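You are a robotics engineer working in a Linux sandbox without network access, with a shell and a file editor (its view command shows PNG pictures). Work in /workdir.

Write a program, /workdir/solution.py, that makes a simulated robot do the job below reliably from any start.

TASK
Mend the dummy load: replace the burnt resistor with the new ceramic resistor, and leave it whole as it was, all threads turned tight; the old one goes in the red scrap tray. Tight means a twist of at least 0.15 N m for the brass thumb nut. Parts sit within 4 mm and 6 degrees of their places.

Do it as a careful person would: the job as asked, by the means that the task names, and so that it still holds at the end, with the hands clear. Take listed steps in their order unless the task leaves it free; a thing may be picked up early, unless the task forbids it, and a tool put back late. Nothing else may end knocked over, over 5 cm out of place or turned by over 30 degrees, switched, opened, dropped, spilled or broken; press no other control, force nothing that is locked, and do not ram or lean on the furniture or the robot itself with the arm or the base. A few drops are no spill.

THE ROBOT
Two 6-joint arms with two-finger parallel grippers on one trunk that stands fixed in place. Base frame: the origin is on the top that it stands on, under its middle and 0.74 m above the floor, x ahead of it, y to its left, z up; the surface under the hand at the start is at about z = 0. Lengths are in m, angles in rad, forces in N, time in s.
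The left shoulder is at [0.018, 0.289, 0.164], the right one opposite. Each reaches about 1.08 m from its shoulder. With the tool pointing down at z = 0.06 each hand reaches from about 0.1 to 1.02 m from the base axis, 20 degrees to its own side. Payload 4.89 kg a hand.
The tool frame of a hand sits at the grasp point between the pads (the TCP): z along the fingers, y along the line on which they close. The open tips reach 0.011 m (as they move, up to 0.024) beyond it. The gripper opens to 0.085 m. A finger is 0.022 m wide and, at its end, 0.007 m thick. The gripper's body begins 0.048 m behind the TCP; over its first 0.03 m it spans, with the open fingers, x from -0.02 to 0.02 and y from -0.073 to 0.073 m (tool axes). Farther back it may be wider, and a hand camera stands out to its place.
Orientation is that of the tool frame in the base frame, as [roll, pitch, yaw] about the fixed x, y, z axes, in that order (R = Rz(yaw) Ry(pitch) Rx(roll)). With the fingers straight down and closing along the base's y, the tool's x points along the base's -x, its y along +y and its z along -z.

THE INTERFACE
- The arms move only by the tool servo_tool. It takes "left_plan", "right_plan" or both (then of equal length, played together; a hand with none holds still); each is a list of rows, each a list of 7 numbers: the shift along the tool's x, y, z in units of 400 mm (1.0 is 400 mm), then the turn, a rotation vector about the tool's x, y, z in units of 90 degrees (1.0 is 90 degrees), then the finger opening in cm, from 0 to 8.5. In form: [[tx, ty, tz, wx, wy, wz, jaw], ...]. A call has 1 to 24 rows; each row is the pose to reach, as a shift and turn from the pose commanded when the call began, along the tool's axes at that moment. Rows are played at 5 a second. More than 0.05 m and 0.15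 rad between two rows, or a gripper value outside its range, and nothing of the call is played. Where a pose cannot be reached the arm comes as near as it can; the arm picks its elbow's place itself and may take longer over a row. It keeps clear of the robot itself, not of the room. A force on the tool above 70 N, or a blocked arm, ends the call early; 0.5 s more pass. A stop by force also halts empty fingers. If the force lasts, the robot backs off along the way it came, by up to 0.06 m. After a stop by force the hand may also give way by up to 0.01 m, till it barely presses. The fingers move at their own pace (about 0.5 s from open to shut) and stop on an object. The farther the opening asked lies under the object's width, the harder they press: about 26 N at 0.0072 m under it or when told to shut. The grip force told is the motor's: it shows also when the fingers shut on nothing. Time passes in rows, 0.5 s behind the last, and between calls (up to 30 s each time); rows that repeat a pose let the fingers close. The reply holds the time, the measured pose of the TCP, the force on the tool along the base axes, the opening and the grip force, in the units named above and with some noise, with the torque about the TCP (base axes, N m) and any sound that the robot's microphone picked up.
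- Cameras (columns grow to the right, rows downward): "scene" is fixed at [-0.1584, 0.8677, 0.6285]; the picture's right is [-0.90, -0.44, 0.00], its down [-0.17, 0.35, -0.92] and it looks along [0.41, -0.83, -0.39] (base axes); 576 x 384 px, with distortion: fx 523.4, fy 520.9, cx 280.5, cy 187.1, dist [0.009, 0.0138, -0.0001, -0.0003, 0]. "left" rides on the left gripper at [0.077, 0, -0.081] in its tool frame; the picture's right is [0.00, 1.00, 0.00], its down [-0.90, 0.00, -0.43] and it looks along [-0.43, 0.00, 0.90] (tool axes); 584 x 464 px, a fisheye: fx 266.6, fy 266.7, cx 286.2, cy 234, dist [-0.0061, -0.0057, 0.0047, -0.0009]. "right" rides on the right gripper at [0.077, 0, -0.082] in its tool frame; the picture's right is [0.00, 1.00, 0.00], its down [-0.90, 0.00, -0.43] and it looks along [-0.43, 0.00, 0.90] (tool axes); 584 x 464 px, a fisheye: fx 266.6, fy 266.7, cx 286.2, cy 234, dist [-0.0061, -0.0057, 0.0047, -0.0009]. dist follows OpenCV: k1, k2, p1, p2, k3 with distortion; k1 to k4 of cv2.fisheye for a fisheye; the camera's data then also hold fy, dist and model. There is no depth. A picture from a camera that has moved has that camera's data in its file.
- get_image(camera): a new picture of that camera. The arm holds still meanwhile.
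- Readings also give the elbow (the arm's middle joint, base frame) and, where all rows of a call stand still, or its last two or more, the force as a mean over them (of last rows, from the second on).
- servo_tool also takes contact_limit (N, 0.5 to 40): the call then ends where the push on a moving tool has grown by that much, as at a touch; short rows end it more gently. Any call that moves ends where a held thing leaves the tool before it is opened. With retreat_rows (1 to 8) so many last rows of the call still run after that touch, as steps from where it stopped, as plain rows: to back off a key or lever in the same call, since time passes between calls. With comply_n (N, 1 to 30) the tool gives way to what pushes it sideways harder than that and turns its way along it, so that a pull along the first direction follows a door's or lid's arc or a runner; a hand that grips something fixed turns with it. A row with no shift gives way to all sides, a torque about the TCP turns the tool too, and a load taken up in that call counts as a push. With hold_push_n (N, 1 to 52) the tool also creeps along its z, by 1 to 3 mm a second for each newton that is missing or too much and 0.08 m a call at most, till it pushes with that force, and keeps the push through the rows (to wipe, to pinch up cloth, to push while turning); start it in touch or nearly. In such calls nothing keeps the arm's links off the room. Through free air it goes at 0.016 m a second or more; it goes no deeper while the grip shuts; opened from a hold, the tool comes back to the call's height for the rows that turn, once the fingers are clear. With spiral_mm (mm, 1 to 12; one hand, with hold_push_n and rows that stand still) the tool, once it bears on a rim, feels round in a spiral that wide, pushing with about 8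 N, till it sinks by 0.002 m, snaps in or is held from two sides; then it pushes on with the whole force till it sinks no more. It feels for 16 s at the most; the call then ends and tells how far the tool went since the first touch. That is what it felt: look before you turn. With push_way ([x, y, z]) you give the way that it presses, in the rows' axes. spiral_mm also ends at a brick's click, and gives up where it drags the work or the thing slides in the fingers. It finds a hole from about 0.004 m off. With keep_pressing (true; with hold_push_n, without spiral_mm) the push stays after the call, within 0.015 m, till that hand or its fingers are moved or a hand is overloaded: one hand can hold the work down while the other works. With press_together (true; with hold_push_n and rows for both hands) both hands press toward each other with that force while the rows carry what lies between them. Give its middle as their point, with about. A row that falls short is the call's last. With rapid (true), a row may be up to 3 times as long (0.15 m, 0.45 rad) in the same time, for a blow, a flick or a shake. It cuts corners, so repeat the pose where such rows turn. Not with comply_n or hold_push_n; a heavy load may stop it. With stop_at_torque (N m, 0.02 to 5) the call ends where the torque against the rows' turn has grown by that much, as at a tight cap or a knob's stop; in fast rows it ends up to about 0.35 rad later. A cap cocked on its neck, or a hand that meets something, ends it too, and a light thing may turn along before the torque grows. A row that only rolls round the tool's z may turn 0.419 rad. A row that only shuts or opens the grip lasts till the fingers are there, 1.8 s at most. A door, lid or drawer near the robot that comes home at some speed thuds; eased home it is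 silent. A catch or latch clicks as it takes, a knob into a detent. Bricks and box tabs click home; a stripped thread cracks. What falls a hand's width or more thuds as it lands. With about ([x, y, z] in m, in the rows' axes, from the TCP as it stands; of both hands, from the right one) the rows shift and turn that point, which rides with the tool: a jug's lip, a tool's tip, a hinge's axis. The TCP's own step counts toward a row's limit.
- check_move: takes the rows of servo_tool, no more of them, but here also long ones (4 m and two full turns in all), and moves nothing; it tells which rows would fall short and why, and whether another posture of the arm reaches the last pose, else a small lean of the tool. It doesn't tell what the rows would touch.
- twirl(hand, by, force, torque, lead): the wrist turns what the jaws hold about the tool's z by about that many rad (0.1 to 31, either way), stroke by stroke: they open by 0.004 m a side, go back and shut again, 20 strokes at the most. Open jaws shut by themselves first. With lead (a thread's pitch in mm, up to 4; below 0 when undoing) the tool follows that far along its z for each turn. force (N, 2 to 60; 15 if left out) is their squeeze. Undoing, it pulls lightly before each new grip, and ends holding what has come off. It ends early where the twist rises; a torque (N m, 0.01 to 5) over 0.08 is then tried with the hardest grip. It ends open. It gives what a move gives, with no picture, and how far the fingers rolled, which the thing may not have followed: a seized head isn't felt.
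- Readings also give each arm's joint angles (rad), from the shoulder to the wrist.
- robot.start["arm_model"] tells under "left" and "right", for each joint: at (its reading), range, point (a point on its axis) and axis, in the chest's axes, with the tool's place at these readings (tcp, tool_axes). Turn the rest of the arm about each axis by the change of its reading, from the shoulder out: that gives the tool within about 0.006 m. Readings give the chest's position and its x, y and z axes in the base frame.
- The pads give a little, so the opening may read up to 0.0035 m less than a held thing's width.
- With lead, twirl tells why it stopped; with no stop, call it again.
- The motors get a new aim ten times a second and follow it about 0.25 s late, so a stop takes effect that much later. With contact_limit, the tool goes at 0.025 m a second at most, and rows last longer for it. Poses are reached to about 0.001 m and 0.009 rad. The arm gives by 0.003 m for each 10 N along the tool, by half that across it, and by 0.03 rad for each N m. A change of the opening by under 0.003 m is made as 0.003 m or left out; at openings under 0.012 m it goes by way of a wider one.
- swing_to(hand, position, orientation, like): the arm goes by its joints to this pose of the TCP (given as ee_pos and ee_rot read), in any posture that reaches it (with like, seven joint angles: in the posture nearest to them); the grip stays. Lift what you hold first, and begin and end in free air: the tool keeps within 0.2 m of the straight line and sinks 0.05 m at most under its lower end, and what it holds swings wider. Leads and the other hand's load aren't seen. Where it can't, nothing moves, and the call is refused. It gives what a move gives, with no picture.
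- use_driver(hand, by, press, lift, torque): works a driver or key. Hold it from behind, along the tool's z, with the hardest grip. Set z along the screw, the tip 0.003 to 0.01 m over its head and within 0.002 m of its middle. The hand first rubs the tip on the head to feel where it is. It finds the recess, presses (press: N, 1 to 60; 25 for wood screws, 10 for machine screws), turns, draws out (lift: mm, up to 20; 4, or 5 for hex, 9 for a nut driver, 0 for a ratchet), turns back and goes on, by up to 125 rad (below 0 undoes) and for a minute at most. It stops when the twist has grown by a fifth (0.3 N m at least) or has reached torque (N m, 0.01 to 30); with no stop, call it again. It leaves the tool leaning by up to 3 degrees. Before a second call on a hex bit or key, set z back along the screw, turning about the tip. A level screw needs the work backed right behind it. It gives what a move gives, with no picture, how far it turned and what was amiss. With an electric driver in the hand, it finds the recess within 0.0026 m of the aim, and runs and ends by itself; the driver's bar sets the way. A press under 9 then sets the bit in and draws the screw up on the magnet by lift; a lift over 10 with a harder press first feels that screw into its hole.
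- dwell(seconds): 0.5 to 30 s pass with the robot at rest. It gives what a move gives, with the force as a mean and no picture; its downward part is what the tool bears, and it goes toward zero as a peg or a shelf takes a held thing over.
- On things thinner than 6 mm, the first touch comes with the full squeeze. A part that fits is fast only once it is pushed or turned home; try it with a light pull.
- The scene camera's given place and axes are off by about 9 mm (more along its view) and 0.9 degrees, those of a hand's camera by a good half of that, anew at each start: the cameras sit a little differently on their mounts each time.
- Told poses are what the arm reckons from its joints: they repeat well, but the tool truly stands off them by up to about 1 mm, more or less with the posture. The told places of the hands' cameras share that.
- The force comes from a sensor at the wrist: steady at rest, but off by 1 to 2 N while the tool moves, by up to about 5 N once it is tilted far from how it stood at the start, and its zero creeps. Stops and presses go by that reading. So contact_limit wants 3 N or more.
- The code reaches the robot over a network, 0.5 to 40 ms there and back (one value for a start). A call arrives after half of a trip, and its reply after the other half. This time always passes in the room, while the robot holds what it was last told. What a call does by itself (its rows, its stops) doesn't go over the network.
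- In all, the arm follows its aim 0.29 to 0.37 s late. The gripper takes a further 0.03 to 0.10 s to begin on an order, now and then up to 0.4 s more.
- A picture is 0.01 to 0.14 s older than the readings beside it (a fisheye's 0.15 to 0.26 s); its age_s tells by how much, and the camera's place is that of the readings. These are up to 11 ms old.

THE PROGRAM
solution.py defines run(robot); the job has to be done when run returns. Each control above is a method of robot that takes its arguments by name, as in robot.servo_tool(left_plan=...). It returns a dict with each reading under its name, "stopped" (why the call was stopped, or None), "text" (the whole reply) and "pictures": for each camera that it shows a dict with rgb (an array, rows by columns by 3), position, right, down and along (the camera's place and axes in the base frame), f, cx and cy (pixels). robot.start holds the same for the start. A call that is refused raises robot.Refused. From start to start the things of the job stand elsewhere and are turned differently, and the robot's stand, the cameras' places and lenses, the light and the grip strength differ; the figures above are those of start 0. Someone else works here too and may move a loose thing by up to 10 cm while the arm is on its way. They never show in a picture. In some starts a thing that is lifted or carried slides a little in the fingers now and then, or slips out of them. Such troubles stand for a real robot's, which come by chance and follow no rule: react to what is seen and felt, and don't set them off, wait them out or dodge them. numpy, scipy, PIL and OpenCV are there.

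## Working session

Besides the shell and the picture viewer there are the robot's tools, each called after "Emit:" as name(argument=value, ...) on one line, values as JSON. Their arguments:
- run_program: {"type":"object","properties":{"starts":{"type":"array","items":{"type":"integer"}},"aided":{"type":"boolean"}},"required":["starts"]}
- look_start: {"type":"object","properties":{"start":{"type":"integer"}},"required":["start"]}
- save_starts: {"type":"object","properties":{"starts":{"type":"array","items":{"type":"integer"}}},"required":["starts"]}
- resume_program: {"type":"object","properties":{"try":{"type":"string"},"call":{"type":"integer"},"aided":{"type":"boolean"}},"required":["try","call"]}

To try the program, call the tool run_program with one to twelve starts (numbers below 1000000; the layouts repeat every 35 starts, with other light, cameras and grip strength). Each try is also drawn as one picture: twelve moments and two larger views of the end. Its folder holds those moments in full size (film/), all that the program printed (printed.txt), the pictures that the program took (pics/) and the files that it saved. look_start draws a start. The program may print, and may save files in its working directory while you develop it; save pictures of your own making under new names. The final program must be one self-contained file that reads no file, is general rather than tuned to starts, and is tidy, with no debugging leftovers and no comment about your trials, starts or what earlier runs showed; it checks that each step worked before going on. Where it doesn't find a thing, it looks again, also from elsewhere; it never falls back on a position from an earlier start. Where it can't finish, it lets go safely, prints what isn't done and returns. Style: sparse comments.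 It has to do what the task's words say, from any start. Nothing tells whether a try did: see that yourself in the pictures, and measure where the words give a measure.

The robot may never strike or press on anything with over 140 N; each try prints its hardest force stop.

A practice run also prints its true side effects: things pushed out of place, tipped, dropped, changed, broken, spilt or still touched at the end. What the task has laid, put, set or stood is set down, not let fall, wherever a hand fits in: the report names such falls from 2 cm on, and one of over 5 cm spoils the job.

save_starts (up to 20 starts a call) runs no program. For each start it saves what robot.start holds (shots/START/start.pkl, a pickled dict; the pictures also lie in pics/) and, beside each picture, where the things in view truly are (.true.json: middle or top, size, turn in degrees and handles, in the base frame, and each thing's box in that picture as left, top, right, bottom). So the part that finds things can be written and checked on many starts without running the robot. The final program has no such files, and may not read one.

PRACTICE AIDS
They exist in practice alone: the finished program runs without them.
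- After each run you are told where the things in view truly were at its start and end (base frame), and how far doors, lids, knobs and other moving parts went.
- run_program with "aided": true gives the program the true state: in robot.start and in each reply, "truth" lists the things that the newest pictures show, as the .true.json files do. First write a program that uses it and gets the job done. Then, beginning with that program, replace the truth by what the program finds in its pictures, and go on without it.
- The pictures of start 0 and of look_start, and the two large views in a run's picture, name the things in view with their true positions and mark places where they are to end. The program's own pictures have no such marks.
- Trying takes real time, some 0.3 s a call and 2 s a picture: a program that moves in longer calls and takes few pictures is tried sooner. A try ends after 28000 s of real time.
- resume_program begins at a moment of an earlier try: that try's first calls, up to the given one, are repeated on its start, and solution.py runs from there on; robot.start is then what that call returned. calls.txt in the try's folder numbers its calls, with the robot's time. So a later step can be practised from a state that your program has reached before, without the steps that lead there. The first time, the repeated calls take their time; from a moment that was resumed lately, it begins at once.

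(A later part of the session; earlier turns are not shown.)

```bash
cd /workdir && wc -l dev/p1_vision.py dev/p2_job.py dev/dbg.py solution.py && cat dev/p1_vision.py
```

```text
   383 dev/p1_vision.py
   702 dev/p2_job.py
    41 dev/dbg.py
  1126 solution.py
  2252 total
"""Mend the dummy load with the right hand, guided by that hand's camera and force sensor."""
from functools import partial

import cv2
import numpy as np
from scipy.optimize import least_squares
from scipy.spatial.transform import Rotation

HAND, IDLE_HAND = 'right', 'left'
FLIP = np.array([-1.0, 1.0, -1.0])      # tool axes to hand axes: z up, the camera on the -x side
SHOULDER = np.array([0.018, -0.289])
CAMERA_BACK = 0.077
WRIST_RANGE = 2.88

BOARD_Z = 0.01
BOARD_TINT = np.array([-0.37, -0.16])   # log(R/G), log(B/G)
STUDS = (-0.064, 0.064)
POCKETS = (-0.038, 0.0, 0.038)
STUD_TOP = 0.078
TRAY_FLOOR = 0.004
THREAD = 0.006
PITCH = 0.001
TIGHT, TIGHT_ENOUGH = 0.23, 0.18
TRAVEL_HEIGHT = 0.125
SPARE_OPENING = 0.012

RED, YELLOW, LIGHT = (1, -1, 0), (1, 0, -1), (0.33, 0.34, 0.33)
UP = np.array([0, 0, 1.0])
X, Y, Z, ROLL, TILT, YAW = range(6)
FLAT = (X, Y, YAW)


class Failure(Exception):
    """A step cannot be finished."""


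class Setback(Exception):
    """A step went wrong and may be tried again."""


def frame(x=0.0, y=0.0, z=0.0, roll=0.0, tilt=0.0, yaw=0.0):
    pose = np.eye(4)
    pose[:3, :3] = Rotation.from_euler('xyz', [roll, tilt, yaw]).as_matrix()
    pose[:3, 3] = x, y, z
    return pose


def numbers(pose):
    return np.r_[pose[:3, 3], Rotation.from_matrix(pose[:3, :3]).as_euler('xyz')]


def between(first, second):
    return np.linalg.inv(first) @ second


def carry(pose, points):
    return np.asarray(points, float) @ pose[:3, :3].T + pose[:3, 3]


def heading(pose):
    return np.arctan2(pose[1, 0], pose[0, 0])


def lean(pose):
    return np.arccos(min(pose[2, 2], 1))


def level(pose, z=None):
    return frame(*pose[:2, 3], pose[2, 3] if z is None else z, yaw=heading(pose))


def turned_near(pose, yaw, period=np.pi):
    """The same place, turned by whole periods to the heading nearest to yaw."""
    return pose @ frame(yaw=yaw + wrap(heading(pose) - yaw, period) - heading(pose))


def apart(first, second):
    return np.linalg.norm(first[:2, 3] - second[:2, 3])


def wrap(angle, period=2 * np.pi):
    return (angle + period / 2) % period - period / 2


def ramp(value, low, high):
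    return np.clip((value - low) / (high - low), 0, 1)


def lattice(xs, ys, z):
    return np.stack(np.broadcast_arrays(np.asarray(xs)[:, None], np.asarray(ys)[None, :], z), -1)


def finger_reach(opening):
    return np.interp(opening, [0.025, 0.04, 0.056, 0.07, 0.085], [0.0235, 0.0225, 0.02, 0.017, 0.011])


# An edge sample is a row of six vectors: point, tangent, way out, two face normals, colour weights.
def edge_rows(points, *vectors):
    return np.stack(np.broadcast_arrays(points, *[np.asarray(v, float) for v in vectors]), 1)


def box_edges(box, colour, step=0.002):
    middle, half, unit, rows = np.array(box[:3]), np.array(box[3:]), np.eye(3), []
    for k in range(3):
        i, j = (k + 1) % 3, (k + 2) % 3
        count = max(1, int(2 * half[k] / step) - 1)
        line = middle + np.outer((np.arange(count) - (count - 1) / 2) * step, unit[k])
        for a in (unit[i], -unit[i]):
            for b in (unit[j], -unit[j]):
                rows.append(edge_rows(line + (a + b) * half, unit[k], a + b, a, b, colour))
    return np.vstack(rows)


def rectangle_edges(middle, half, colour, sense=1, step=0.002):
    """A level rectangle that is always seen from above; sense -1 makes it a hole."""
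    unit, rows = np.eye(3), []
    for k in range(2):
        count = max(1, int(2 * half[k] / step - 0.5))
        line = middle + np.outer((np.arange(count) - (count - 1) / 2) * step, unit[k])
        for way in (unit[1 - k], -unit[1 - k]):
            rows.append(edge_rows(line + way * half[1 - k], unit[k], sense * way, UP, -UP, colour))
    return np.vstack(rows)


def circle(count):
    angle = np.arange(count) * 2 * np.pi / count
    return np.stack([np.cos(angle), np.sin(angle), 0 * angle], 1)


def circle_edges(x, radius, colour, sense=1):
    radial = circle(int(radius * 5000) + 5)
    return edge_rows(radial * radius + [x, 0, 0], np.cross(UP, radial), sense * radial, UP, -UP, colour)


class Part:
    """A thing's model. Its origin is the middle of its top face; the fingers close along its y."""

    def __init__(self, name, size, tint, outline=RED, marks=(), free=(X, Y, Z, YAW),
                 seat=0.0, entry=0.0, grip=0.012, home=(0.0, 0.0)):
        self.name, self.size, self.tint, self.free = name, np.array(size), tint, free
        self.round = YAW not in free
        self.box = np.r_[0, 0, -size[2] / 2, self.size / 2]
        self.edges = np.vstack(([box_edges(self.box, outline)] if outline else []) + list(marks))
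        self.seat = seat        # the height of its top in the load
        self.entry = entry      # how far over the seat the studs or the pocket begin to guide it
        self.grip = grip        # the height of the grasp point over its top
        self.home = home        # where it is best put by, in the load's axes


NUT_RIM = circle_edges(0, 0.0123, YELLOW)
SLOTS = np.vstack([rectangle_edges((0.008 * k - 0.044, y, 0), (0.0015, 0.007), LIGHT, -1, 0.003)
                   for k in range(12) for y in (-0.015, 0.015)])
NUTS = [Part(f'{which} thumb nut', (0.024, 0.024, 0.014), 'brass', None,
             [NUT_RIM, circle_edges(0, 0.003, (0.6, 0.4, 0), -1)], (X, Y, Z), seat=0.076, entry=0.01, home=home)
        for which, home in (('right', (-0.125, 0.105)), ('left', (0.14, 0.105)))]
NUT = NUTS[0]
HOOD = Part('hood', (0.158, 0.056, 0.03), 'pale', RED, [SLOTS] + [circle_edges(x, 0.004, LIGHT, -1) for x in STUDS],
            range(6), seat=0.062, entry=0.018, grip=0.0, home=(0.01, 0.108))
BAR = Part('clamp bar', (0.144, 0.016, 0.009), 'orange', RED, [circle_edges(x, 0.00375, RED, -1) for x in STUDS],
           (X, Y, Z, TILT, YAW), seat=0.058, entry=0.029, grip=0.017, home=(0.0, -0.095))
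RESISTOR = Part('new resistor', (0.016, 0.04, 0.017), 'pale', (1, -0.6, 0), seat=0.049, entry=0.005, home=(-0.15, 0))
BURNT = Part('burnt resistor', (0.016, 0.04, 0.017), 'dark', (0.5, -1, 0), seat=0.049, entry=0.005, home=(-0.15, 0))
TRAY = Part('scrap tray', (0.076, 0.086, 0.024), 'red')
SINK = Part('dummy load', (0.17, 0.096, 0.032), 'solid', seat=0.032)

# The load's origin lies on the board under its middle, with x through the studs.
FRAMES = np.vstack([rectangle_edges((x, 0, 0.0367), (0.0113, 0.0234), (1, 0.3, -1)) for x in POCKETS])


def crosses(eye, points, boxes):
    """Tells for each point whether a box lies between it and the eye."""
    if len(boxes) == 0:
        return np.zeros(len(points), bool)
    boxes = np.asarray(boxes, float)[None]
    way = (points - eye)[:, None] + 1e-12
    low, high = (boxes[..., :3] - boxes[..., 3:] - eye) / way, (boxes[..., :3] + boxes[..., 3:] - eye) / way
    enter, leave = np.minimum(low, high).max(2), np.maximum(low, high).min(2)
    return ((enter < leave) & (enter < 1)).any(1)


class Camera:
    """What is learnt about the hand camera: its offset on the mount and its colour balance."""

    def __init__(self):
        self.offset = np.eye(4)
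        self.gain = np.ones(3, np.float32)

    def balance(self, view):
        rgb = view.smooth[view.tint('board') > 0.5] / self.gain
        if len(rgb) > 3000:
            red, blue = np.exp(BOARD_TINT - np.median(np.log(rgb[:, ::2] / rgb[:, 1:2]), 0))
            self.gain = np.array([red, 1, blue], np.float32) * 100 / np.median(rgb[:, 1])


class View:
    """One fisheye picture with the hand's pose and opening."""

    def __init__(self, picture, camera, hand, opening):
        self.picture, self.camera, self.hand, self.opening = picture, camera, hand, opening
        self.rgb = picture['rgb'].astype(np.float32) * camera.gain
        self.smooth = cv2.GaussianBlur(self.rgb, (0, 0), 0.9)
        left, _, right = np.linalg.svd(np.array([picture[k] for k in ('right', 'down', 'along')]).T)
        self.mount = np.eye(4)
        self.mount[:3, :3], self.mount[:3, 3] = left @ right, picture['position']

    @property
    def eye(self):
        return (self.mount @ self.camera.offset)[:3, 3]

    def project(self, points):
        pose, lens = self.mount @ self.camera.offset, self.picture
        local = (points - pose[:3, 3]) @ pose[:3, :3]
        radius = np.hypot(local[..., 0], local[..., 1]) + 1e-12
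        angle = np.arctan2(radius, local[..., 2])
        scale = angle * np.polyval(np.r_[np.asarray(lens['dist'])[::-1], 1], angle ** 2) / radius
        return local[..., :2] * scale[..., None] * [lens['f'], lens['fy']] + [lens['cx'], lens['cy']]

    def sees(self, points):
        pixel, lens = self.project(points), self.picture
        inside = (pixel > 4).all(-1) & (pixel < np.array(self.rgb.shape[1::-1]) - 5).all(-1)
        inside &= np.linalg.norm(pixel - [lens['cx'], lens['cy']], axis=-1) < 1.05 * lens['f']
        half, tip = self.opening / 2 - 0.001, finger_reach(self.opening) + 0.002
        fingers = [(0, side * (half + 0.05), 0.05 - tip, 0.013, 0.05, 0.05) for side in (-1, 1)]
        to_hand = np.linalg.inv(self.hand)
        hidden = crosses(carry(to_hand, self.eye), carry(to_hand, points).reshape(-1, 3),
                         fingers + [(0, 0, 0.08, 0.025, 0.1, 0.035)])
        return inside & ~hidden.reshape(inside.shape)

    def sample(self, image, points):
        pixel = self.project(points).astype(np.float32)
        return cv2.remap(image, pixel[..., 0], pixel[..., 1], cv2.INTER_LINEAR)

    def tint(self, name):
        """How well each pixel fits a colour, from 0 to 1."""
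        rgb = self.smooth + 2
        red, blue, light = np.log(rgb[..., 0] / rgb[..., 1]), np.log(rgb[..., 2] / rgb[..., 1]), rgb[..., 1]
        plain = ramp(abs(red), 0.17, 0.11)
        return {
            'board': lambda: ramp(red, -0.23, -0.31) * ramp(blue, 0.02, -0.04) * ramp(light, 15, 25),
            'green': lambda: ramp(red, -0.1, -0.18) * ramp(light, 12, 22),
            'brass': lambda: ramp(red, 0.42, 0.32) * ramp(red, -0.1, -0.02) * np.maximum(
                ramp(blue, -0.25, -0.45), ramp(blue, -0.06, -0.14) * ramp(self.picture['rgb'][..., 0], 235, 250)),
            'orange': lambda: ramp(red, 0.25, 0.4) * ramp(red + 2 * blue, 0.4, 0.2),
            'red': lambda: ramp(red, 0.4, 0.6) * ramp(red + 2 * blue, 0.2, 0.4),
            'pale': lambda: plain * ramp(abs(blue), 0.25, 0.15) * ramp(light, 50, 75),
            'solid': lambda: 1 - self.tint('green'),
            'dark': lambda: ramp(abs(red), 0.28, 0.18) * ramp(light, 75, 55),
        }[name]().astype(np.float32)

    def find_edges(self, edges, pose, reach, blinds=()):
        """Looks across each visible edge for the steepest step in its colour, within reach pixels."""
        eye = carry(np.linalg.inv(pose), self.eye)
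        facing = np.einsum('nkj,nj->nk', edges[:, 3:5], eye - edges[:, 0]) > 0
        edges = edges[facing[:, 0] != facing[:, 1]]
        edges = edges[self.sees(carry(pose, edges[:, 0])) & ~crosses(eye, edges[:, 0], blinds)]
        if len(edges) == 0:
            return np.zeros((0, 3)), np.zeros((0, 2)), np.zeros((0, 2)), np.zeros(0, bool)
        pixel, ahead, out = (self.project(carry(pose, edges[:, 0] + 1e-4 * way))
                             for way in (0, edges[:, 1], edges[:, 2]))
        along = (ahead - pixel) / (np.linalg.norm(ahead - pixel, axis=1, keepdims=True) + 1e-12)
        normal = along[:, ::-1] * [1, -1]
        normal *= np.sign(((out - pixel) * normal).sum(1, keepdims=True))
        steps = np.arange(-reach - 1.5, reach + 1.6, 0.5)
        profile = 0
        for aside in (-1, 0, 1):
            spots = ((pixel + aside * along)[:, None] + steps[:, None] * normal[:, None]).astype(np.float32)
            colours = cv2.remap(self.rgb, spots[..., 0], spots[..., 1], cv2.INTER_CUBIC)
            profile = profile + np.einsum('nsc,nc->ns', colours, edges[:, 5]) / 3
        drop = profile[:, :-4] + profile[:, 1:-3] - profile[:, 3:-1] - profile[:, 4:]
        best, rows = drop[:, 1:-1].argmax(1) + 1, np.arange(len(edges))
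        before, peak, after = (drop[rows, best + k] for k in (-1, 0, 1))
        shift = steps[best + 2] + 0.25 * np.clip((before - after) / (before - 2 * peak + after - 1e-6), -2, 2)
        return edges[:, 0], pixel + shift[:, None] * normal, normal, peak > 12


def fit(views, edges, pose, free=FLAT, reaches=(5, 3, 2, 1.5), blinds=(), calibrate=False):
    """Moves the pose along its free axes till the edges lie on the pictures; gives it and the share that does."""
    camera, free, share = views[0].camera, list(free), 0.0
    for reach in reaches:
        found = [view.find_edges(edges, pose, reach, blinds) for view in views]
        if sum(strong.sum() for *_, strong in found) < 12:
            return pose, 0.0
        offset = camera.offset

        def moved(values):
            change = np.zeros(6)
            change[free] = values[1:len(free) + 1]
            if calibrate:
                camera.offset = offset @ frame(*values[-6:])
            return pose @ frame(*change)

        def misses(values):
            trial = moved(values)
            gaps = [((view.project(carry(trial, points)) - pixel) * normal).sum(1)[strong]
                    for view, (points, pixel, normal, strong) in zip(views, found)]
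            return np.r_[np.concatenate(gaps) + 1000 * values[0], 2000 * values[0], 20 * values[1:]]

        result = least_squares(misses, np.zeros(1 + len(free) + 6 * calibrate), loss='cauchy',
                               f_scale=reach / 4, x_scale='jac', max_nfev=15)
        pose = moved(result.x)
        share = (abs(result.fun[:-len(result.x)]) < 0.9).sum() / sum(len(points) for points, *_ in found)
    return pose, share


def mean_over(image, mask):
    return cv2.filter2D(image, -1, (mask / mask.sum()).astype(np.float32))


def candidates(view, part, z, ground='green', cell=0.002):
    """Poses at height z where the part's colour fills its outline, with the ground around it; best first."""
    size = part.size
    xs, ys = (np.arange(-reach, reach, cell) + middle for reach, middle in zip((0.3, 0.46), view.eye))
    points = lattice(xs, ys, z)
    seen = view.sees(points)
    own = view.sample(view.tint(part.tint), points) * seen
    around = view.sample(view.tint(ground), points) * seen if ground else 1 - own
    span = int((np.hypot(*size[:2]) / 2 + 0.016) / cell)
    grid = lattice(*[np.arange(-span, span + 1) * cell] * 2, 0.0)
    best, turn = np.full(own.shape, -1.0), np.zeros(own.shape)
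    for yaw in [0.0] if part.round else np.linspace(0, np.pi, 36, endpoint=False):
        local = abs(carry(frame(yaw=-yaw), grid)[..., :2])
        beyond = local - size[:2] / 2
        gap = np.linalg.norm(local, axis=-1) - size[0] / 2 if part.round else beyond.max(-1)
        ring, ends = (gap > 0.003) & (gap < 0.012), beyond[..., 0] > beyond[..., 1]
        score = mean_over(own, ramp(gap, 0, -cell)) * np.minimum(mean_over(around, ring & ends),
                                                                 mean_over(around, ring & ~ends))
        turn[score > best] = yaw
        best = np.maximum(best, score)
    found = []
    while len(found) < 5 and best.max() > 0.3:
        i, j = np.unravel_index(best.argmax(), best.shape)
        found.append((frame(xs[i], ys[j], z, yaw=turn[i, j]), best[i, j]))
        best[np.hypot(*(points[..., :2] - points[i, j, :2]).transpose(2, 0, 1)) < max(size[:2]) * 0.8] = 0
    return found


def calibrate(views, hood):
    """Finds the camera's offset and the hood's pose together: first by the nuts, then by the slots."""
    camera, sightings = views[0].camera, []
    for view in views:
        nuts = [pose for pose, _ in candidates(view, NUT, hood[2, 3] + 0.011, None)]
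        for x in STUDS:
            stud = hood @ frame(x, 0, 0.011)
            near = [nut for nut in nuts if apart(nut, stud) < 0.03]
            rim = carry(stud, circle(8) * 0.018)
            if near and view.sees(rim).all():
                sightings.append((view, np.array([x, 0, 0.011]), view.project(near[0][:3, 3])))
    if len(sightings) < 6:
        return hood, 0.0
    offset = camera.offset

    def misses(values):
        camera.offset = offset @ frame(*values[3:])
        pose = hood @ frame(values[0], values[1], yaw=values[2])
        return np.concatenate([view.project(carry(pose, point)) - pixel for view, point, pixel in sightings])

    values = least_squares(misses, np.zeros(6), loss='soft_l1', x_scale='jac').x
    camera.offset = offset @ frame(*values[3:])
    hood = hood @ frame(values[0], values[1], yaw=values[2])
    return fit(views, SLOTS, hood, (X, Y, Z, YAW), (4, 3, 3, 2, 1.5, 1.5), calibrate=True)


def imprint(view, pose, margin=(0, 0)):
    """The print on a resistor's top face, with the shading taken out."""
    xs, ys = (np.arange(-half, half + 1) * 0.0004 for half in np.add((9, 37), margin))
    patch = np.log(view.sample(view.rgb.mean(2), carry(pose, lattice(xs, ys, 0.0))) + 5)
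    return patch - cv2.GaussianBlur(patch, (0, 0), 4)


def likeness(view, pose, sample, margin):
    return cv2.matchTemplate(imprint(view, pose, margin), sample, cv2.TM_CCOEFF_NORMED).max()


def match(views, part, guess):
    """The best fit of a part near the guess, whose height is uncertain."""
    best = guess, 0.0
    for dz in (0, -0.01, 0.01, -0.02, 0.02):
        for dx in (0, -0.008, 0.008, -0.016, 0.016) if part is HOOD else (0,):
            result = fit(views, part.edges, guess @ frame(dx, 0, dz), part.free, (8, 5, 3, 2, 1.5))
            best = max(best, result, key=lambda item: item[1])
        if best[1] > 0.7:
            break
    return best
```

```bash
cd /workdir && sed -n 1,420p dev/p2_job.py
```

```text
def gripper_points(opening):
    """Points on the outside of the fingers, the gripper's body and its camera, in hand axes."""
    tip, half, points = finger_reach(opening), opening / 2, []
    for height in np.arange(0, 0.081, 0.008):
        thick = np.interp(height, [0.018, 0.03, 0.045, 0.075], [0.008, 0.018, 0.033, 0.05])
        wide = np.interp(height, [0.025, 0.06], [0.011, 0.02])
        ys = np.linspace(half, min(half + thick, 0.073), 4)
        points.append(lattice([-wide, 0, wide], np.r_[ys, -ys], height - tip).reshape(-1, 3))
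    points.append(lattice(np.linspace(-0.1, -0.04, 5), np.linspace(-0.02, 0.02, 4), 0.058).reshape(-1, 3))
    return np.vstack(points)


def wrist_middle(point):
    return np.arctan2(*(np.asarray(point[:2]) - SHOULDER)[::-1])


def hand_goal(pose):
    goal, middle = numbers(pose), wrist_middle(pose[:2, 3])
    goal[YAW] = middle + wrap(goal[YAW] - middle)
    return goal


def raised(goal, height):
    return np.asarray(goal) + [0, 0, height, 0, 0, 0]


class Arm:
    """One arm. Goals are (x, y, z, roll, tilt, yaw) of the hand; yaw counts whole turns of the wrist."""

    def __init__(self, robot, side):
        self.robot, self.side = robot, side
        self.read(robot.start)
        self.aim, self.jaw = self.at.copy(), min(self.opening, 0.085)

    def read(self, reply):
        def get(name):
            return np.array(reply[f'{self.side}_{name}'], float)

        self.pose = frame(*get('ee_pos'), *get('ee_rot')) @ np.diag([*FLIP, 1])
        self.force, self.twist, self.opening = get('ft_force'), float(get('moment')[2]), float(get('opening'))
        joints = get('joint angles') * (1 if self.side == 'right' else -1)
        self.at, self.wrist = numbers(self.pose), joints[6]
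        self.at[YAW] = joints[0] - joints[6] + wrap(self.at[YAW] - joints[0] + joints[6])

    def plan(self, steps):
        rows = [np.r_[shift * FLIP / 0.4, turn * FLIP / (np.pi / 2), 100 * self.jaw].tolist() for shift, turn in steps]
        return {f'{self.side}_plan': rows}

    def steps_to(self, goals):
        shifts = [between(frame(*self.aim), frame(*goal)) for goal in goals]
        return [(shift[:3, 3], Rotation.from_matrix(shift[:3, :3]).as_rotvec()) for shift in shifts]

    def reaches(self, *goals):
        if any(abs(goal[YAW] - wrist_middle(goal)) > WRIST_RANGE for goal in goals):
            return False
        goals = [np.r_[goal[:YAW], self.aim[YAW]] for goal in goals]
        return 'fall short' not in self.robot.check_move(**self.plan(self.steps_to(goals)))['text']

    def play(self, steps, **options):
        """Tells whether the rows ended at the force or torque asked for; any other stop is a setback."""
        reply = self.robot.servo_tool(**self.plan(steps), **options)
        self.read(reply)
        stop = reply['stopped'] or ('out of reach' if 'out of reach' in reply['text'] else '')
        if stop and 'asked' not in stop:
            self.aim = self.at.copy()
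            raise Setback(stop)
        return bool(stop)

    def move(self, goal, jaw=None, step=0.045, still=0, **options):
        """Goes straight to the goal; tells whether a touch ended the move."""
        self.jaw = self.jaw if jaw is None else min(jaw, 0.085)
        start, change = self.aim, np.asarray(goal, float) - self.aim
        count = max(1, int(np.ceil(max(np.linalg.norm(change[:3]) / step, np.linalg.norm(change[3:]) / 0.14))))
        path = [start + change * min(k / count, 1) for k in range(1, count + still + 1)]
        for piece in np.array_split(path, (len(path) + 19) // 20):
            if self.play(self.steps_to(piece), **options):
                weight = change * [1, 1, 1, 1e-3, 1e-3, 1e-3]
                self.aim = start + change * np.clip((self.at - start) @ weight / (change @ weight + 1e-12), 0, 1)
                return True
            self.aim = piece[-1]
        return False

    def rise(self, height, **options):
        return self.move(raised(self.aim, height), **options)

    def settle(self, goal, tolerance, lever=0.0):
        """The joints stick and slip, so the hand comes in afresh till it rests near enough to the goal."""
        for attempt in range(12):
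            miss = goal - self.at
            if np.hypot(*miss[:2]) + lever * abs(miss[YAW]) < tolerance * (1 + attempt / 16):
                return
            target = self.aim + 0.35 * miss
            self.play(self.steps_to([target + [0.002, -0.001, 0.002, 0, 0, 0.15 * lever], target]))
            self.aim = target

    def spin(self, angle, lead=0.0, pace=0.41, **options):
        """Rolls the hand about its own axis, rising by lead for each turn to the left; tells of a torque stop."""
        count = int(np.ceil(abs(angle) / pace)) or 1
        angles = angle * np.arange(1, count + 1) / count
        stopped = self.play([(UP * a * lead / (2 * np.pi), UP * a) for a in angles], **options)
        self.aim = self.at.copy() if stopped else numbers(frame(*self.aim) @ frame(z=angle * lead / (2 * np.pi), yaw=angle))
        self.aim[YAW] = self.at[YAW] + wrap(self.aim[YAW] - self.at[YAW])
        return stopped

    def grip(self, jaw):
        self.move(self.aim, jaw, still=1)
        return self.opening

    def wait(self, seconds=0.5):
        self.read(self.robot.dwell(seconds=seconds))


class Job:
    def __init__(self, robot):
        self.robot, self.arm, self.camera = robot, Arm(robot, HAND), Camera()
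        self.board = BOARD_Z
        self.load = self.bench = None       # the load's pose now, and as first seen
        self.places = {SINK: 0.0, HOOD: 0.0, BAR: 0.0, **dict(zip(NUTS, STUDS))}
        self.fitted = {HOOD, BAR, BURNT, *NUTS}
        self.lying = {}                     # the last known poses of loose things
        self.turns = dict.fromkeys(NUTS, 0.0)
        self.held = self.inside = None      # the part in the fingers and its pose there
        self.spot = None                    # where to put it by; None while it has not been lifted
        self.aside = 0.0                    # where the camera sees the middle between the pads
        self.label = self.own_label = None

    # Moving and looking

    def travel(self, goal, jaw=None):
        arm, height, step = self.arm, self.board + TRAVEL_HEIGHT, 0.025 if self.held else 0.045
        if arm.aim[Z] < height - 0.01:
            arm.rise(height - arm.aim[Z], step=0.025)
        goal = raised(goal, max(height - goal[Z], 0))
        arm.move(goal, jaw, step)
        if (abs(arm.aim - arm.at) > [0.0015, 0.0015, 0.002, 0.015, 0.015, 0.015]).any():
            arm.aim = arm.at.copy()
            arm.move(goal)

    def picture(self):
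        self.arm.wait()
        picture = self.robot.get_image(camera=HAND)['pictures'][HAND]
        return View(picture, self.camera, self.arm.pose, self.arm.opening)

    def look_down(self, pose, back=0.0, turns=(0, -2.5, -1.2)):
        """A picture with the camera straight over the pose, or so far back from it."""
        for turn in turns:
            camera = frame(*pose[:2, 3], self.board + TRAVEL_HEIGHT, yaw=heading(self.load) + turn)
            goal = hand_goal(camera @ frame(CAMERA_BACK - back))
            if self.arm.reaches(goal):
                self.travel(goal)
                return self.picture()
        return None

    def surveys(self):
        x, y = (0.33, 0.08) if self.bench is None else self.bench[:2, 3]
        for dx, dy, z, yaw in ((0.04, 0, 0.29, 0), (0.02, -0.2, 0.27, 0), (0.02, 0.2, 0.27, 0),
                               (-0.04, 0, 0.27, 1.5), (0.08, 0, 0.35, 0)):
            goal = np.array([x + dx, y + dy, self.board + z, 0, 0, yaw])
            if self.arm.reaches(goal):
                self.travel(goal)
                yield self.picture()

    def seat(self, part):
        return self.load @ frame(self.places[part], 0, part.seat)

    def old_resistors(self):
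        return [self.load @ frame(x, 0, RESISTOR.seat) for x in POCKETS if x != self.places.get(BURNT)]

    def on_load(self, pose):
        return (abs(between(self.load, pose)[:2, 3]) < [0.104, 0.05]).all()

    def on_bench(self, pose):
        x, y = between(self.bench, pose)[:2, 3]
        return abs(x) < 0.45 and -0.15 < y < 0.24

    def clearance(self, hand, opening, part):
        """The least gap between the gripper and the known things around the part."""
        points = carry(hand, gripper_points(opening))
        boxes = [SINK.box + [0, 0, SINK.seat, 0, 0, 0], (0, 0, 0.02, 0.104, 0.013, 0.012)]
        boxes += [(x, 0, 0.055, 0.003, 0.003, 0.023) for x in STUDS]
        things = [(self.load, box) for box in boxes] + [(pose, RESISTOR.box) for pose in self.old_resistors()]
        things += [(self.seat(other), other.box) for other in self.fitted if other in self.places]
        things += [(pose, other.box) for other, pose in self.lying.items() if other is not part]
        gaps = [(abs(carry(np.linalg.inv(pose), points) - box[:3]) - box[3:]).max(1).min() for pose, box in things]
        behind_board = carry(np.linalg.inv(self.bench), points) @ [0, 1, 0.5] + 0.158
        return min(*gaps, behind_board.min())

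    # Finding things

    def find_load(self):
        for view in self.surveys():
            self.camera.balance(view)
            view = View(view.picture, self.camera, view.hand, view.opening)
            nuts = [pose for pose, score in candidates(view, NUT, self.board + NUT.seat, None) if score > 0.5]
            for hood, _ in candidates(view, HOOD, self.board + HOOD.seat, None):
                if all(any(apart(nut, hood @ frame(x)) < 0.015 for nut in nuts) for x in STUDS):
                    if self.calibrate_on(turned_near(hood, wrist_middle(hood[:2, 3]) + 0.5)):
                        return
        raise Setback('the dummy load was not found')

    def calibrate_on(self, hood):
        views = []
        for turn, ahead, height, tilt in ((-1, 0.05, 0.095, 0.35), (-1, 0.06, 0.065, 0), (-1, 0, 0.065, -0.45),
                                          (1, 0.06, 0.065, 0), (0, 0, 0.065, 0), (0, 0.07, 0.065, 0)):
            self.travel(hand_goal(hood @ frame(yaw=turn * np.pi / 2) @ frame(ahead, 0, height, tilt=tilt)))
            views.append(self.picture())
        hood, share = calibrate(views, hood)
        if share < 0.7:
            self.camera.offset = np.eye(4)
            return False
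        self.load = self.bench = hood @ frame(z=-HOOD.seat)
        self.board = self.load[2, 3]
        return True

    def measure_load(self, view, guess):
        shifts = [0, -0.008, 0.008] if HOOD in self.fitted else [0]
        fits = []
        for shift in shifts:
            if HOOD in self.fitted:
                hood, share = fit([view], HOOD.edges, guess @ frame(shift, 0, HOOD.seat))
                fits.append((hood @ frame(z=-HOOD.seat), share / 0.55))
            else:
                blinds = [RESISTOR.box + [x, 0, RESISTOR.seat, 0, 0, 0] for x in POCKETS]
                blinds += [BAR.box + [0, 0, BAR.seat, 0, 0, 0]] * (BAR in self.fitted)
                load, share = fit([view], FRAMES, guess, reaches=(8, 5, 3, 2, 1.5), blinds=blinds)
                fits.append((load, share / 0.65))
        return max(fits, key=lambda item: item[1])

    def track_load(self, turn=0.0):
        """Measures the load's place anew from above, and searches for it if it has gone."""
        for guess in self.guesses(SINK, self.seat(SINK)):
            guess = turned_near(level(guess, self.board), heading(self.load))
            view = self.look_down(guess, turns=(turn, 0))
            load, quality = self.measure_load(view, guess) if view else (None, 0)
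            if quality >= 1:
                self.load = load
                return view
        raise Setback('the dummy load was lost from sight')

    def sightings(self, view, part):
        """Rough poses of what looks like the part, on the bench or on the load."""
        known = [pose for other, pose in self.lying.items() if other is not part and other.tint == part.tint]
        known += [self.seat(nut) for nut in NUTS if nut in self.fitted and part.round]
        known += self.old_resistors() * (part is RESISTOR)
        for rest in (0,) if part in (SINK, TRAY) else (0, SINK.seat + 0.01, HOOD.seat):
            ground = None if rest else 'red' if part is BURNT and self.places.get(TRAY) else 'green'
            for pose, _ in candidates(view, part, self.board + rest + part.size[2], ground)[:3]:
                if self.on_bench(pose) and all(apart(pose, other) > 0.014 for other in known):
                    if part is SINK or self.on_load(pose) == (rest > 0):
                        yield pose

    def guesses(self, part, last):
        if last is not None:
            yield last
        for view in self.surveys():
            yield from self.sightings(view, part)

    def inspect(self, part, guess):
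        """The pose of the part if it lies at or near the guess, measured from two places; else None."""
        above = self.look_down(guess)
        if above is None:
            return None
        starts = [guess]
        for rough in self.sightings(above, part):
            if apart(rough, guess) < 0.12:
                starts.append(rough)
            if len(starts) > 3:
                break
        pictured, views = guess, None
        for start in starts:
            if apart(start, pictured) > 0.025:
                above, pictured, views = self.look_down(start), start, None
            views = views or [view for view in (above, self.look_down(pictured, 0.06)) if view]
            turns = (0, np.pi / 2) if part is TRAY else (0,)
            pose, share = max((match(views, part, start @ frame(yaw=turn)) for turn in turns), key=lambda item: item[1])
            if share > 0.55:
                if abs(pose[2, 3] - self.board - part.size[2]) < 0.004 and lean(pose) < 0.05:
                    pose = level(pose, self.board + part.size[2])
                return fit(views[:1], part.edges, pose, (X, Y) if part.round else FLAT, (3, 2, 1.5))[0]
        return None

    def find(self, part):
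        last = self.lying.get(part)
        for guess in self.guesses(part, last):
            pose = self.inspect(part, guess)
            if pose is not None:
                self.lying[part] = pose if last is None else turned_near(pose, heading(last))
                return self.lying[part]
        raise Setback(f'the {part.name} was not found')

    def find_on_stud(self, nut):
        """Where the nut's top is, if it is on its stud."""
        guess = self.seat(nut) @ frame(z=max(self.turns[nut], 0) * PITCH)
        view = self.look_down(guess)
        for pose, _ in candidates(view, nut, guess[2, 3], None):
            if apart(pose, guess) < 0.008:
                pose, share = fit([view], NUT_RIM, pose, (X, Y), (8, 5, 3, 2))
                if share > 0.6:
                    return pose[:3, 3].copy()
        self.track_load()
        raise Setback(f'the {nut.name} is not on its stud')

    def find_stud(self, nut):
        guess = self.load @ frame(self.places[nut], 0, STUD_TOP)
        view = self.look_down(guess)
        self.note('stud')
        return guess

    def free_spot(self, part):
        """A pose on bare board, with room for the part and the hand."""
        view, cell, jaw = next(self.surveys()), 0.004, part.size[1] + SPARE_OPENING
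        for other in {RESISTOR, TRAY} - self.fitted - {self.held, part}:
            for pose, score in candidates(view, other, self.board + other.size[2])[:1]:
                if score > 0.5 and self.on_bench(pose) and not self.on_load(pose):
                    self.lying.setdefault(other, pose)
        grid = lattice(np.arange(-0.32, 0.32, cell), np.arange(-0.2, 0.2, cell), 0.0)
        points = carry(self.bench, grid)
        bare = (view.sample(cv2.GaussianBlur(view.tint('board'), (0, 0), 1.5), points) > 0.5) & view.sees(points)
        room = cv2.distanceTransform(np.pad(bare, 1).astype(np.uint8), cv2.DIST_L2, 5)[1:-1, 1:-1] * cell
        room = cv2.erode(room, np.ones((int(part.size[0] / cell) | 1, int(part.size[1] / cell) | 1), np.uint8))
        cost = np.linalg.norm(grid[..., :2] - part.home, axis=-1) + 8 * np.maximum(0.024 - room, 0)
        refused = []
        for index in np.argsort(cost, axis=None)[:6000]:
            i, j = np.unravel_index(index, cost.shape)
            pose = self.bench @ frame(*grid[i, j, :2], part.size[2])
            hand = pose @ frame(z=part.grip)
            if room[i, j] > 0.005 and all(apart(pose, other) > 0.03 for other in refused):
                if self.clearance(hand, jaw, part) > 0.006:
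                    if self.arm.reaches(hand_goal(hand @ frame(CAMERA_BACK, 0, 0.1)), hand_goal(hand)):
                        return pose
                    refused.append(pose)
        raise Setback(f'there is no room for the {part.name}')

    # Taking and putting

    def close_on(self, part, hand, width):
        """Brings the open fingers round a part and shuts them."""
        arm = self.arm
        self.travel(hand, width + SPARE_OPENING)
        if arm.move(hand, step=0.005, contact_limit=5):
            if arm.at[Z] - hand[Z] > 0.003:
                raise Setback(f'the fingers met something at the {part.name}')
            hand = raised(arm.aim, 0.002)
            arm.move(hand)
        arm.settle(hand, 0.0006)
        self.shut_on(part, width)

    def shut_on(self, part, width):
        if abs(self.arm.grip(0.0) - width) > 0.003:
            self.arm.grip(width + SPARE_OPENING)
            raise Setback(f'the {part.name} was not between the fingers')

    def grasp_for(self, part, pose):
        """The hand's pose in the part's axes that leaves the most suitable room, and the width to be held."""
        if part.round:
            options = [frame(z=part.grip, yaw=heading(self.load) - heading(pose) - k * np.pi / 6) for k in range(7)]
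        else:
            options = [frame(z=part.grip, yaw=yaw) for yaw in (0, np.pi)]
            options.sort(key=lambda option: abs(wrap(heading(pose @ option) - heading(self.load) + 0.6)))
        if part in (RESISTOR, BURNT):
            options += [frame(0, y, part.grip, yaw=yaw) for y in (0, -0.009, 0.009) for yaw in (np.pi / 2, -np.pi / 2)]
        for margin in (0.004, 0.001, -0.002):
            for option in options:
                width = part.size[Y if part.round or abs(option[0, 0]) > 0.5 else X]
                if self.clearance(pose @ option, width + SPARE_OPENING, part) > margin:
                    if self.arm.reaches(hand_goal(pose @ option)):
                        return option, width
        raise Setback(f'there is no room for the fingers round the {part.name}')

    def pick_up(self, part, pose, spot, grasp=None):
        option, width = grasp or self.grasp_for(part, pose)
        self.close_on(part, hand_goal(pose @ option @ frame(y=-self.aside)), width)
        self.hold(part, pose)
        if part is RESISTOR and width == part.size[Y]:
            self.read_label()
        top = self.board + STUD_TOP + part.size[2] + 0.002
        height = min(top - pose[2, 3], part.entry + 0.004) if self.on_load(pose) else 0.006
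        if self.arm.rise(max(height, 0.006), step=0.005, contact_limit=5):
            raise Setback(f'the {part.name} does not come free')
        self.spot = spot

    def hold(self, part, pose):
        inside = numbers(between(self.arm.pose, pose))
        yaw = 0.0 if part.round else np.round(inside[YAW] / np.pi * 2) * np.pi / 2
        self.held, self.inside, self.spot = part, frame(inside[X], self.aside, inside[Z], yaw=yaw), None
        self.fitted.discard(part)
        self.lying[part] = pose

    def read_label(self):
        """Takes the held resistor to be turned so that its print reads like that of the others."""
        view = self.picture()
        self.inside = max((self.inside @ frame(yaw=yaw) for yaw in (0, np.pi)),
                          key=lambda inside: likeness(view, view.hand @ inside, self.label, (5, 6)))
        self.own_label = imprint(view, view.hand @ self.inside)

    def measure_held(self):
        """Measures the part's pose in the fingers, where it may have slid."""
        part, view = self.held, self.picture()
        if self.arm.opening < part.size[Y] - 0.004:
            raise Setback(f'the {part.name} left the fingers')
        starts = [view.hand @ self.inside @ frame(z=-slide) for slide in np.arange(-0.002, 0.011, 0.0005)]
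        if part is RESISTOR:
            fits = [(start, likeness(view, start, self.own_label, (0, 5))) for start in starts]
        else:
            free = [axis for axis in part.free if axis not in (ROLL, TILT)]
            fits = [fit([view], part.edges, start, free, (4, 3, 2, 1.5)) for start in starts[4::8]]
        pose, share = max(fits, key=lambda item: item[1])
        self.note(f'held {share:.2f}', between(view.hand, pose))
        if share < 0.55:
            raise Setback(f'the {part.name} has shifted in the fingers')
        self.inside = between(view.hand, pose)
        if part is not RESISTOR:
            self.aside = self.inside[1, 3]

    def note(self, tag, pose=None):
        pass

    def goal_for(self, pose):
```

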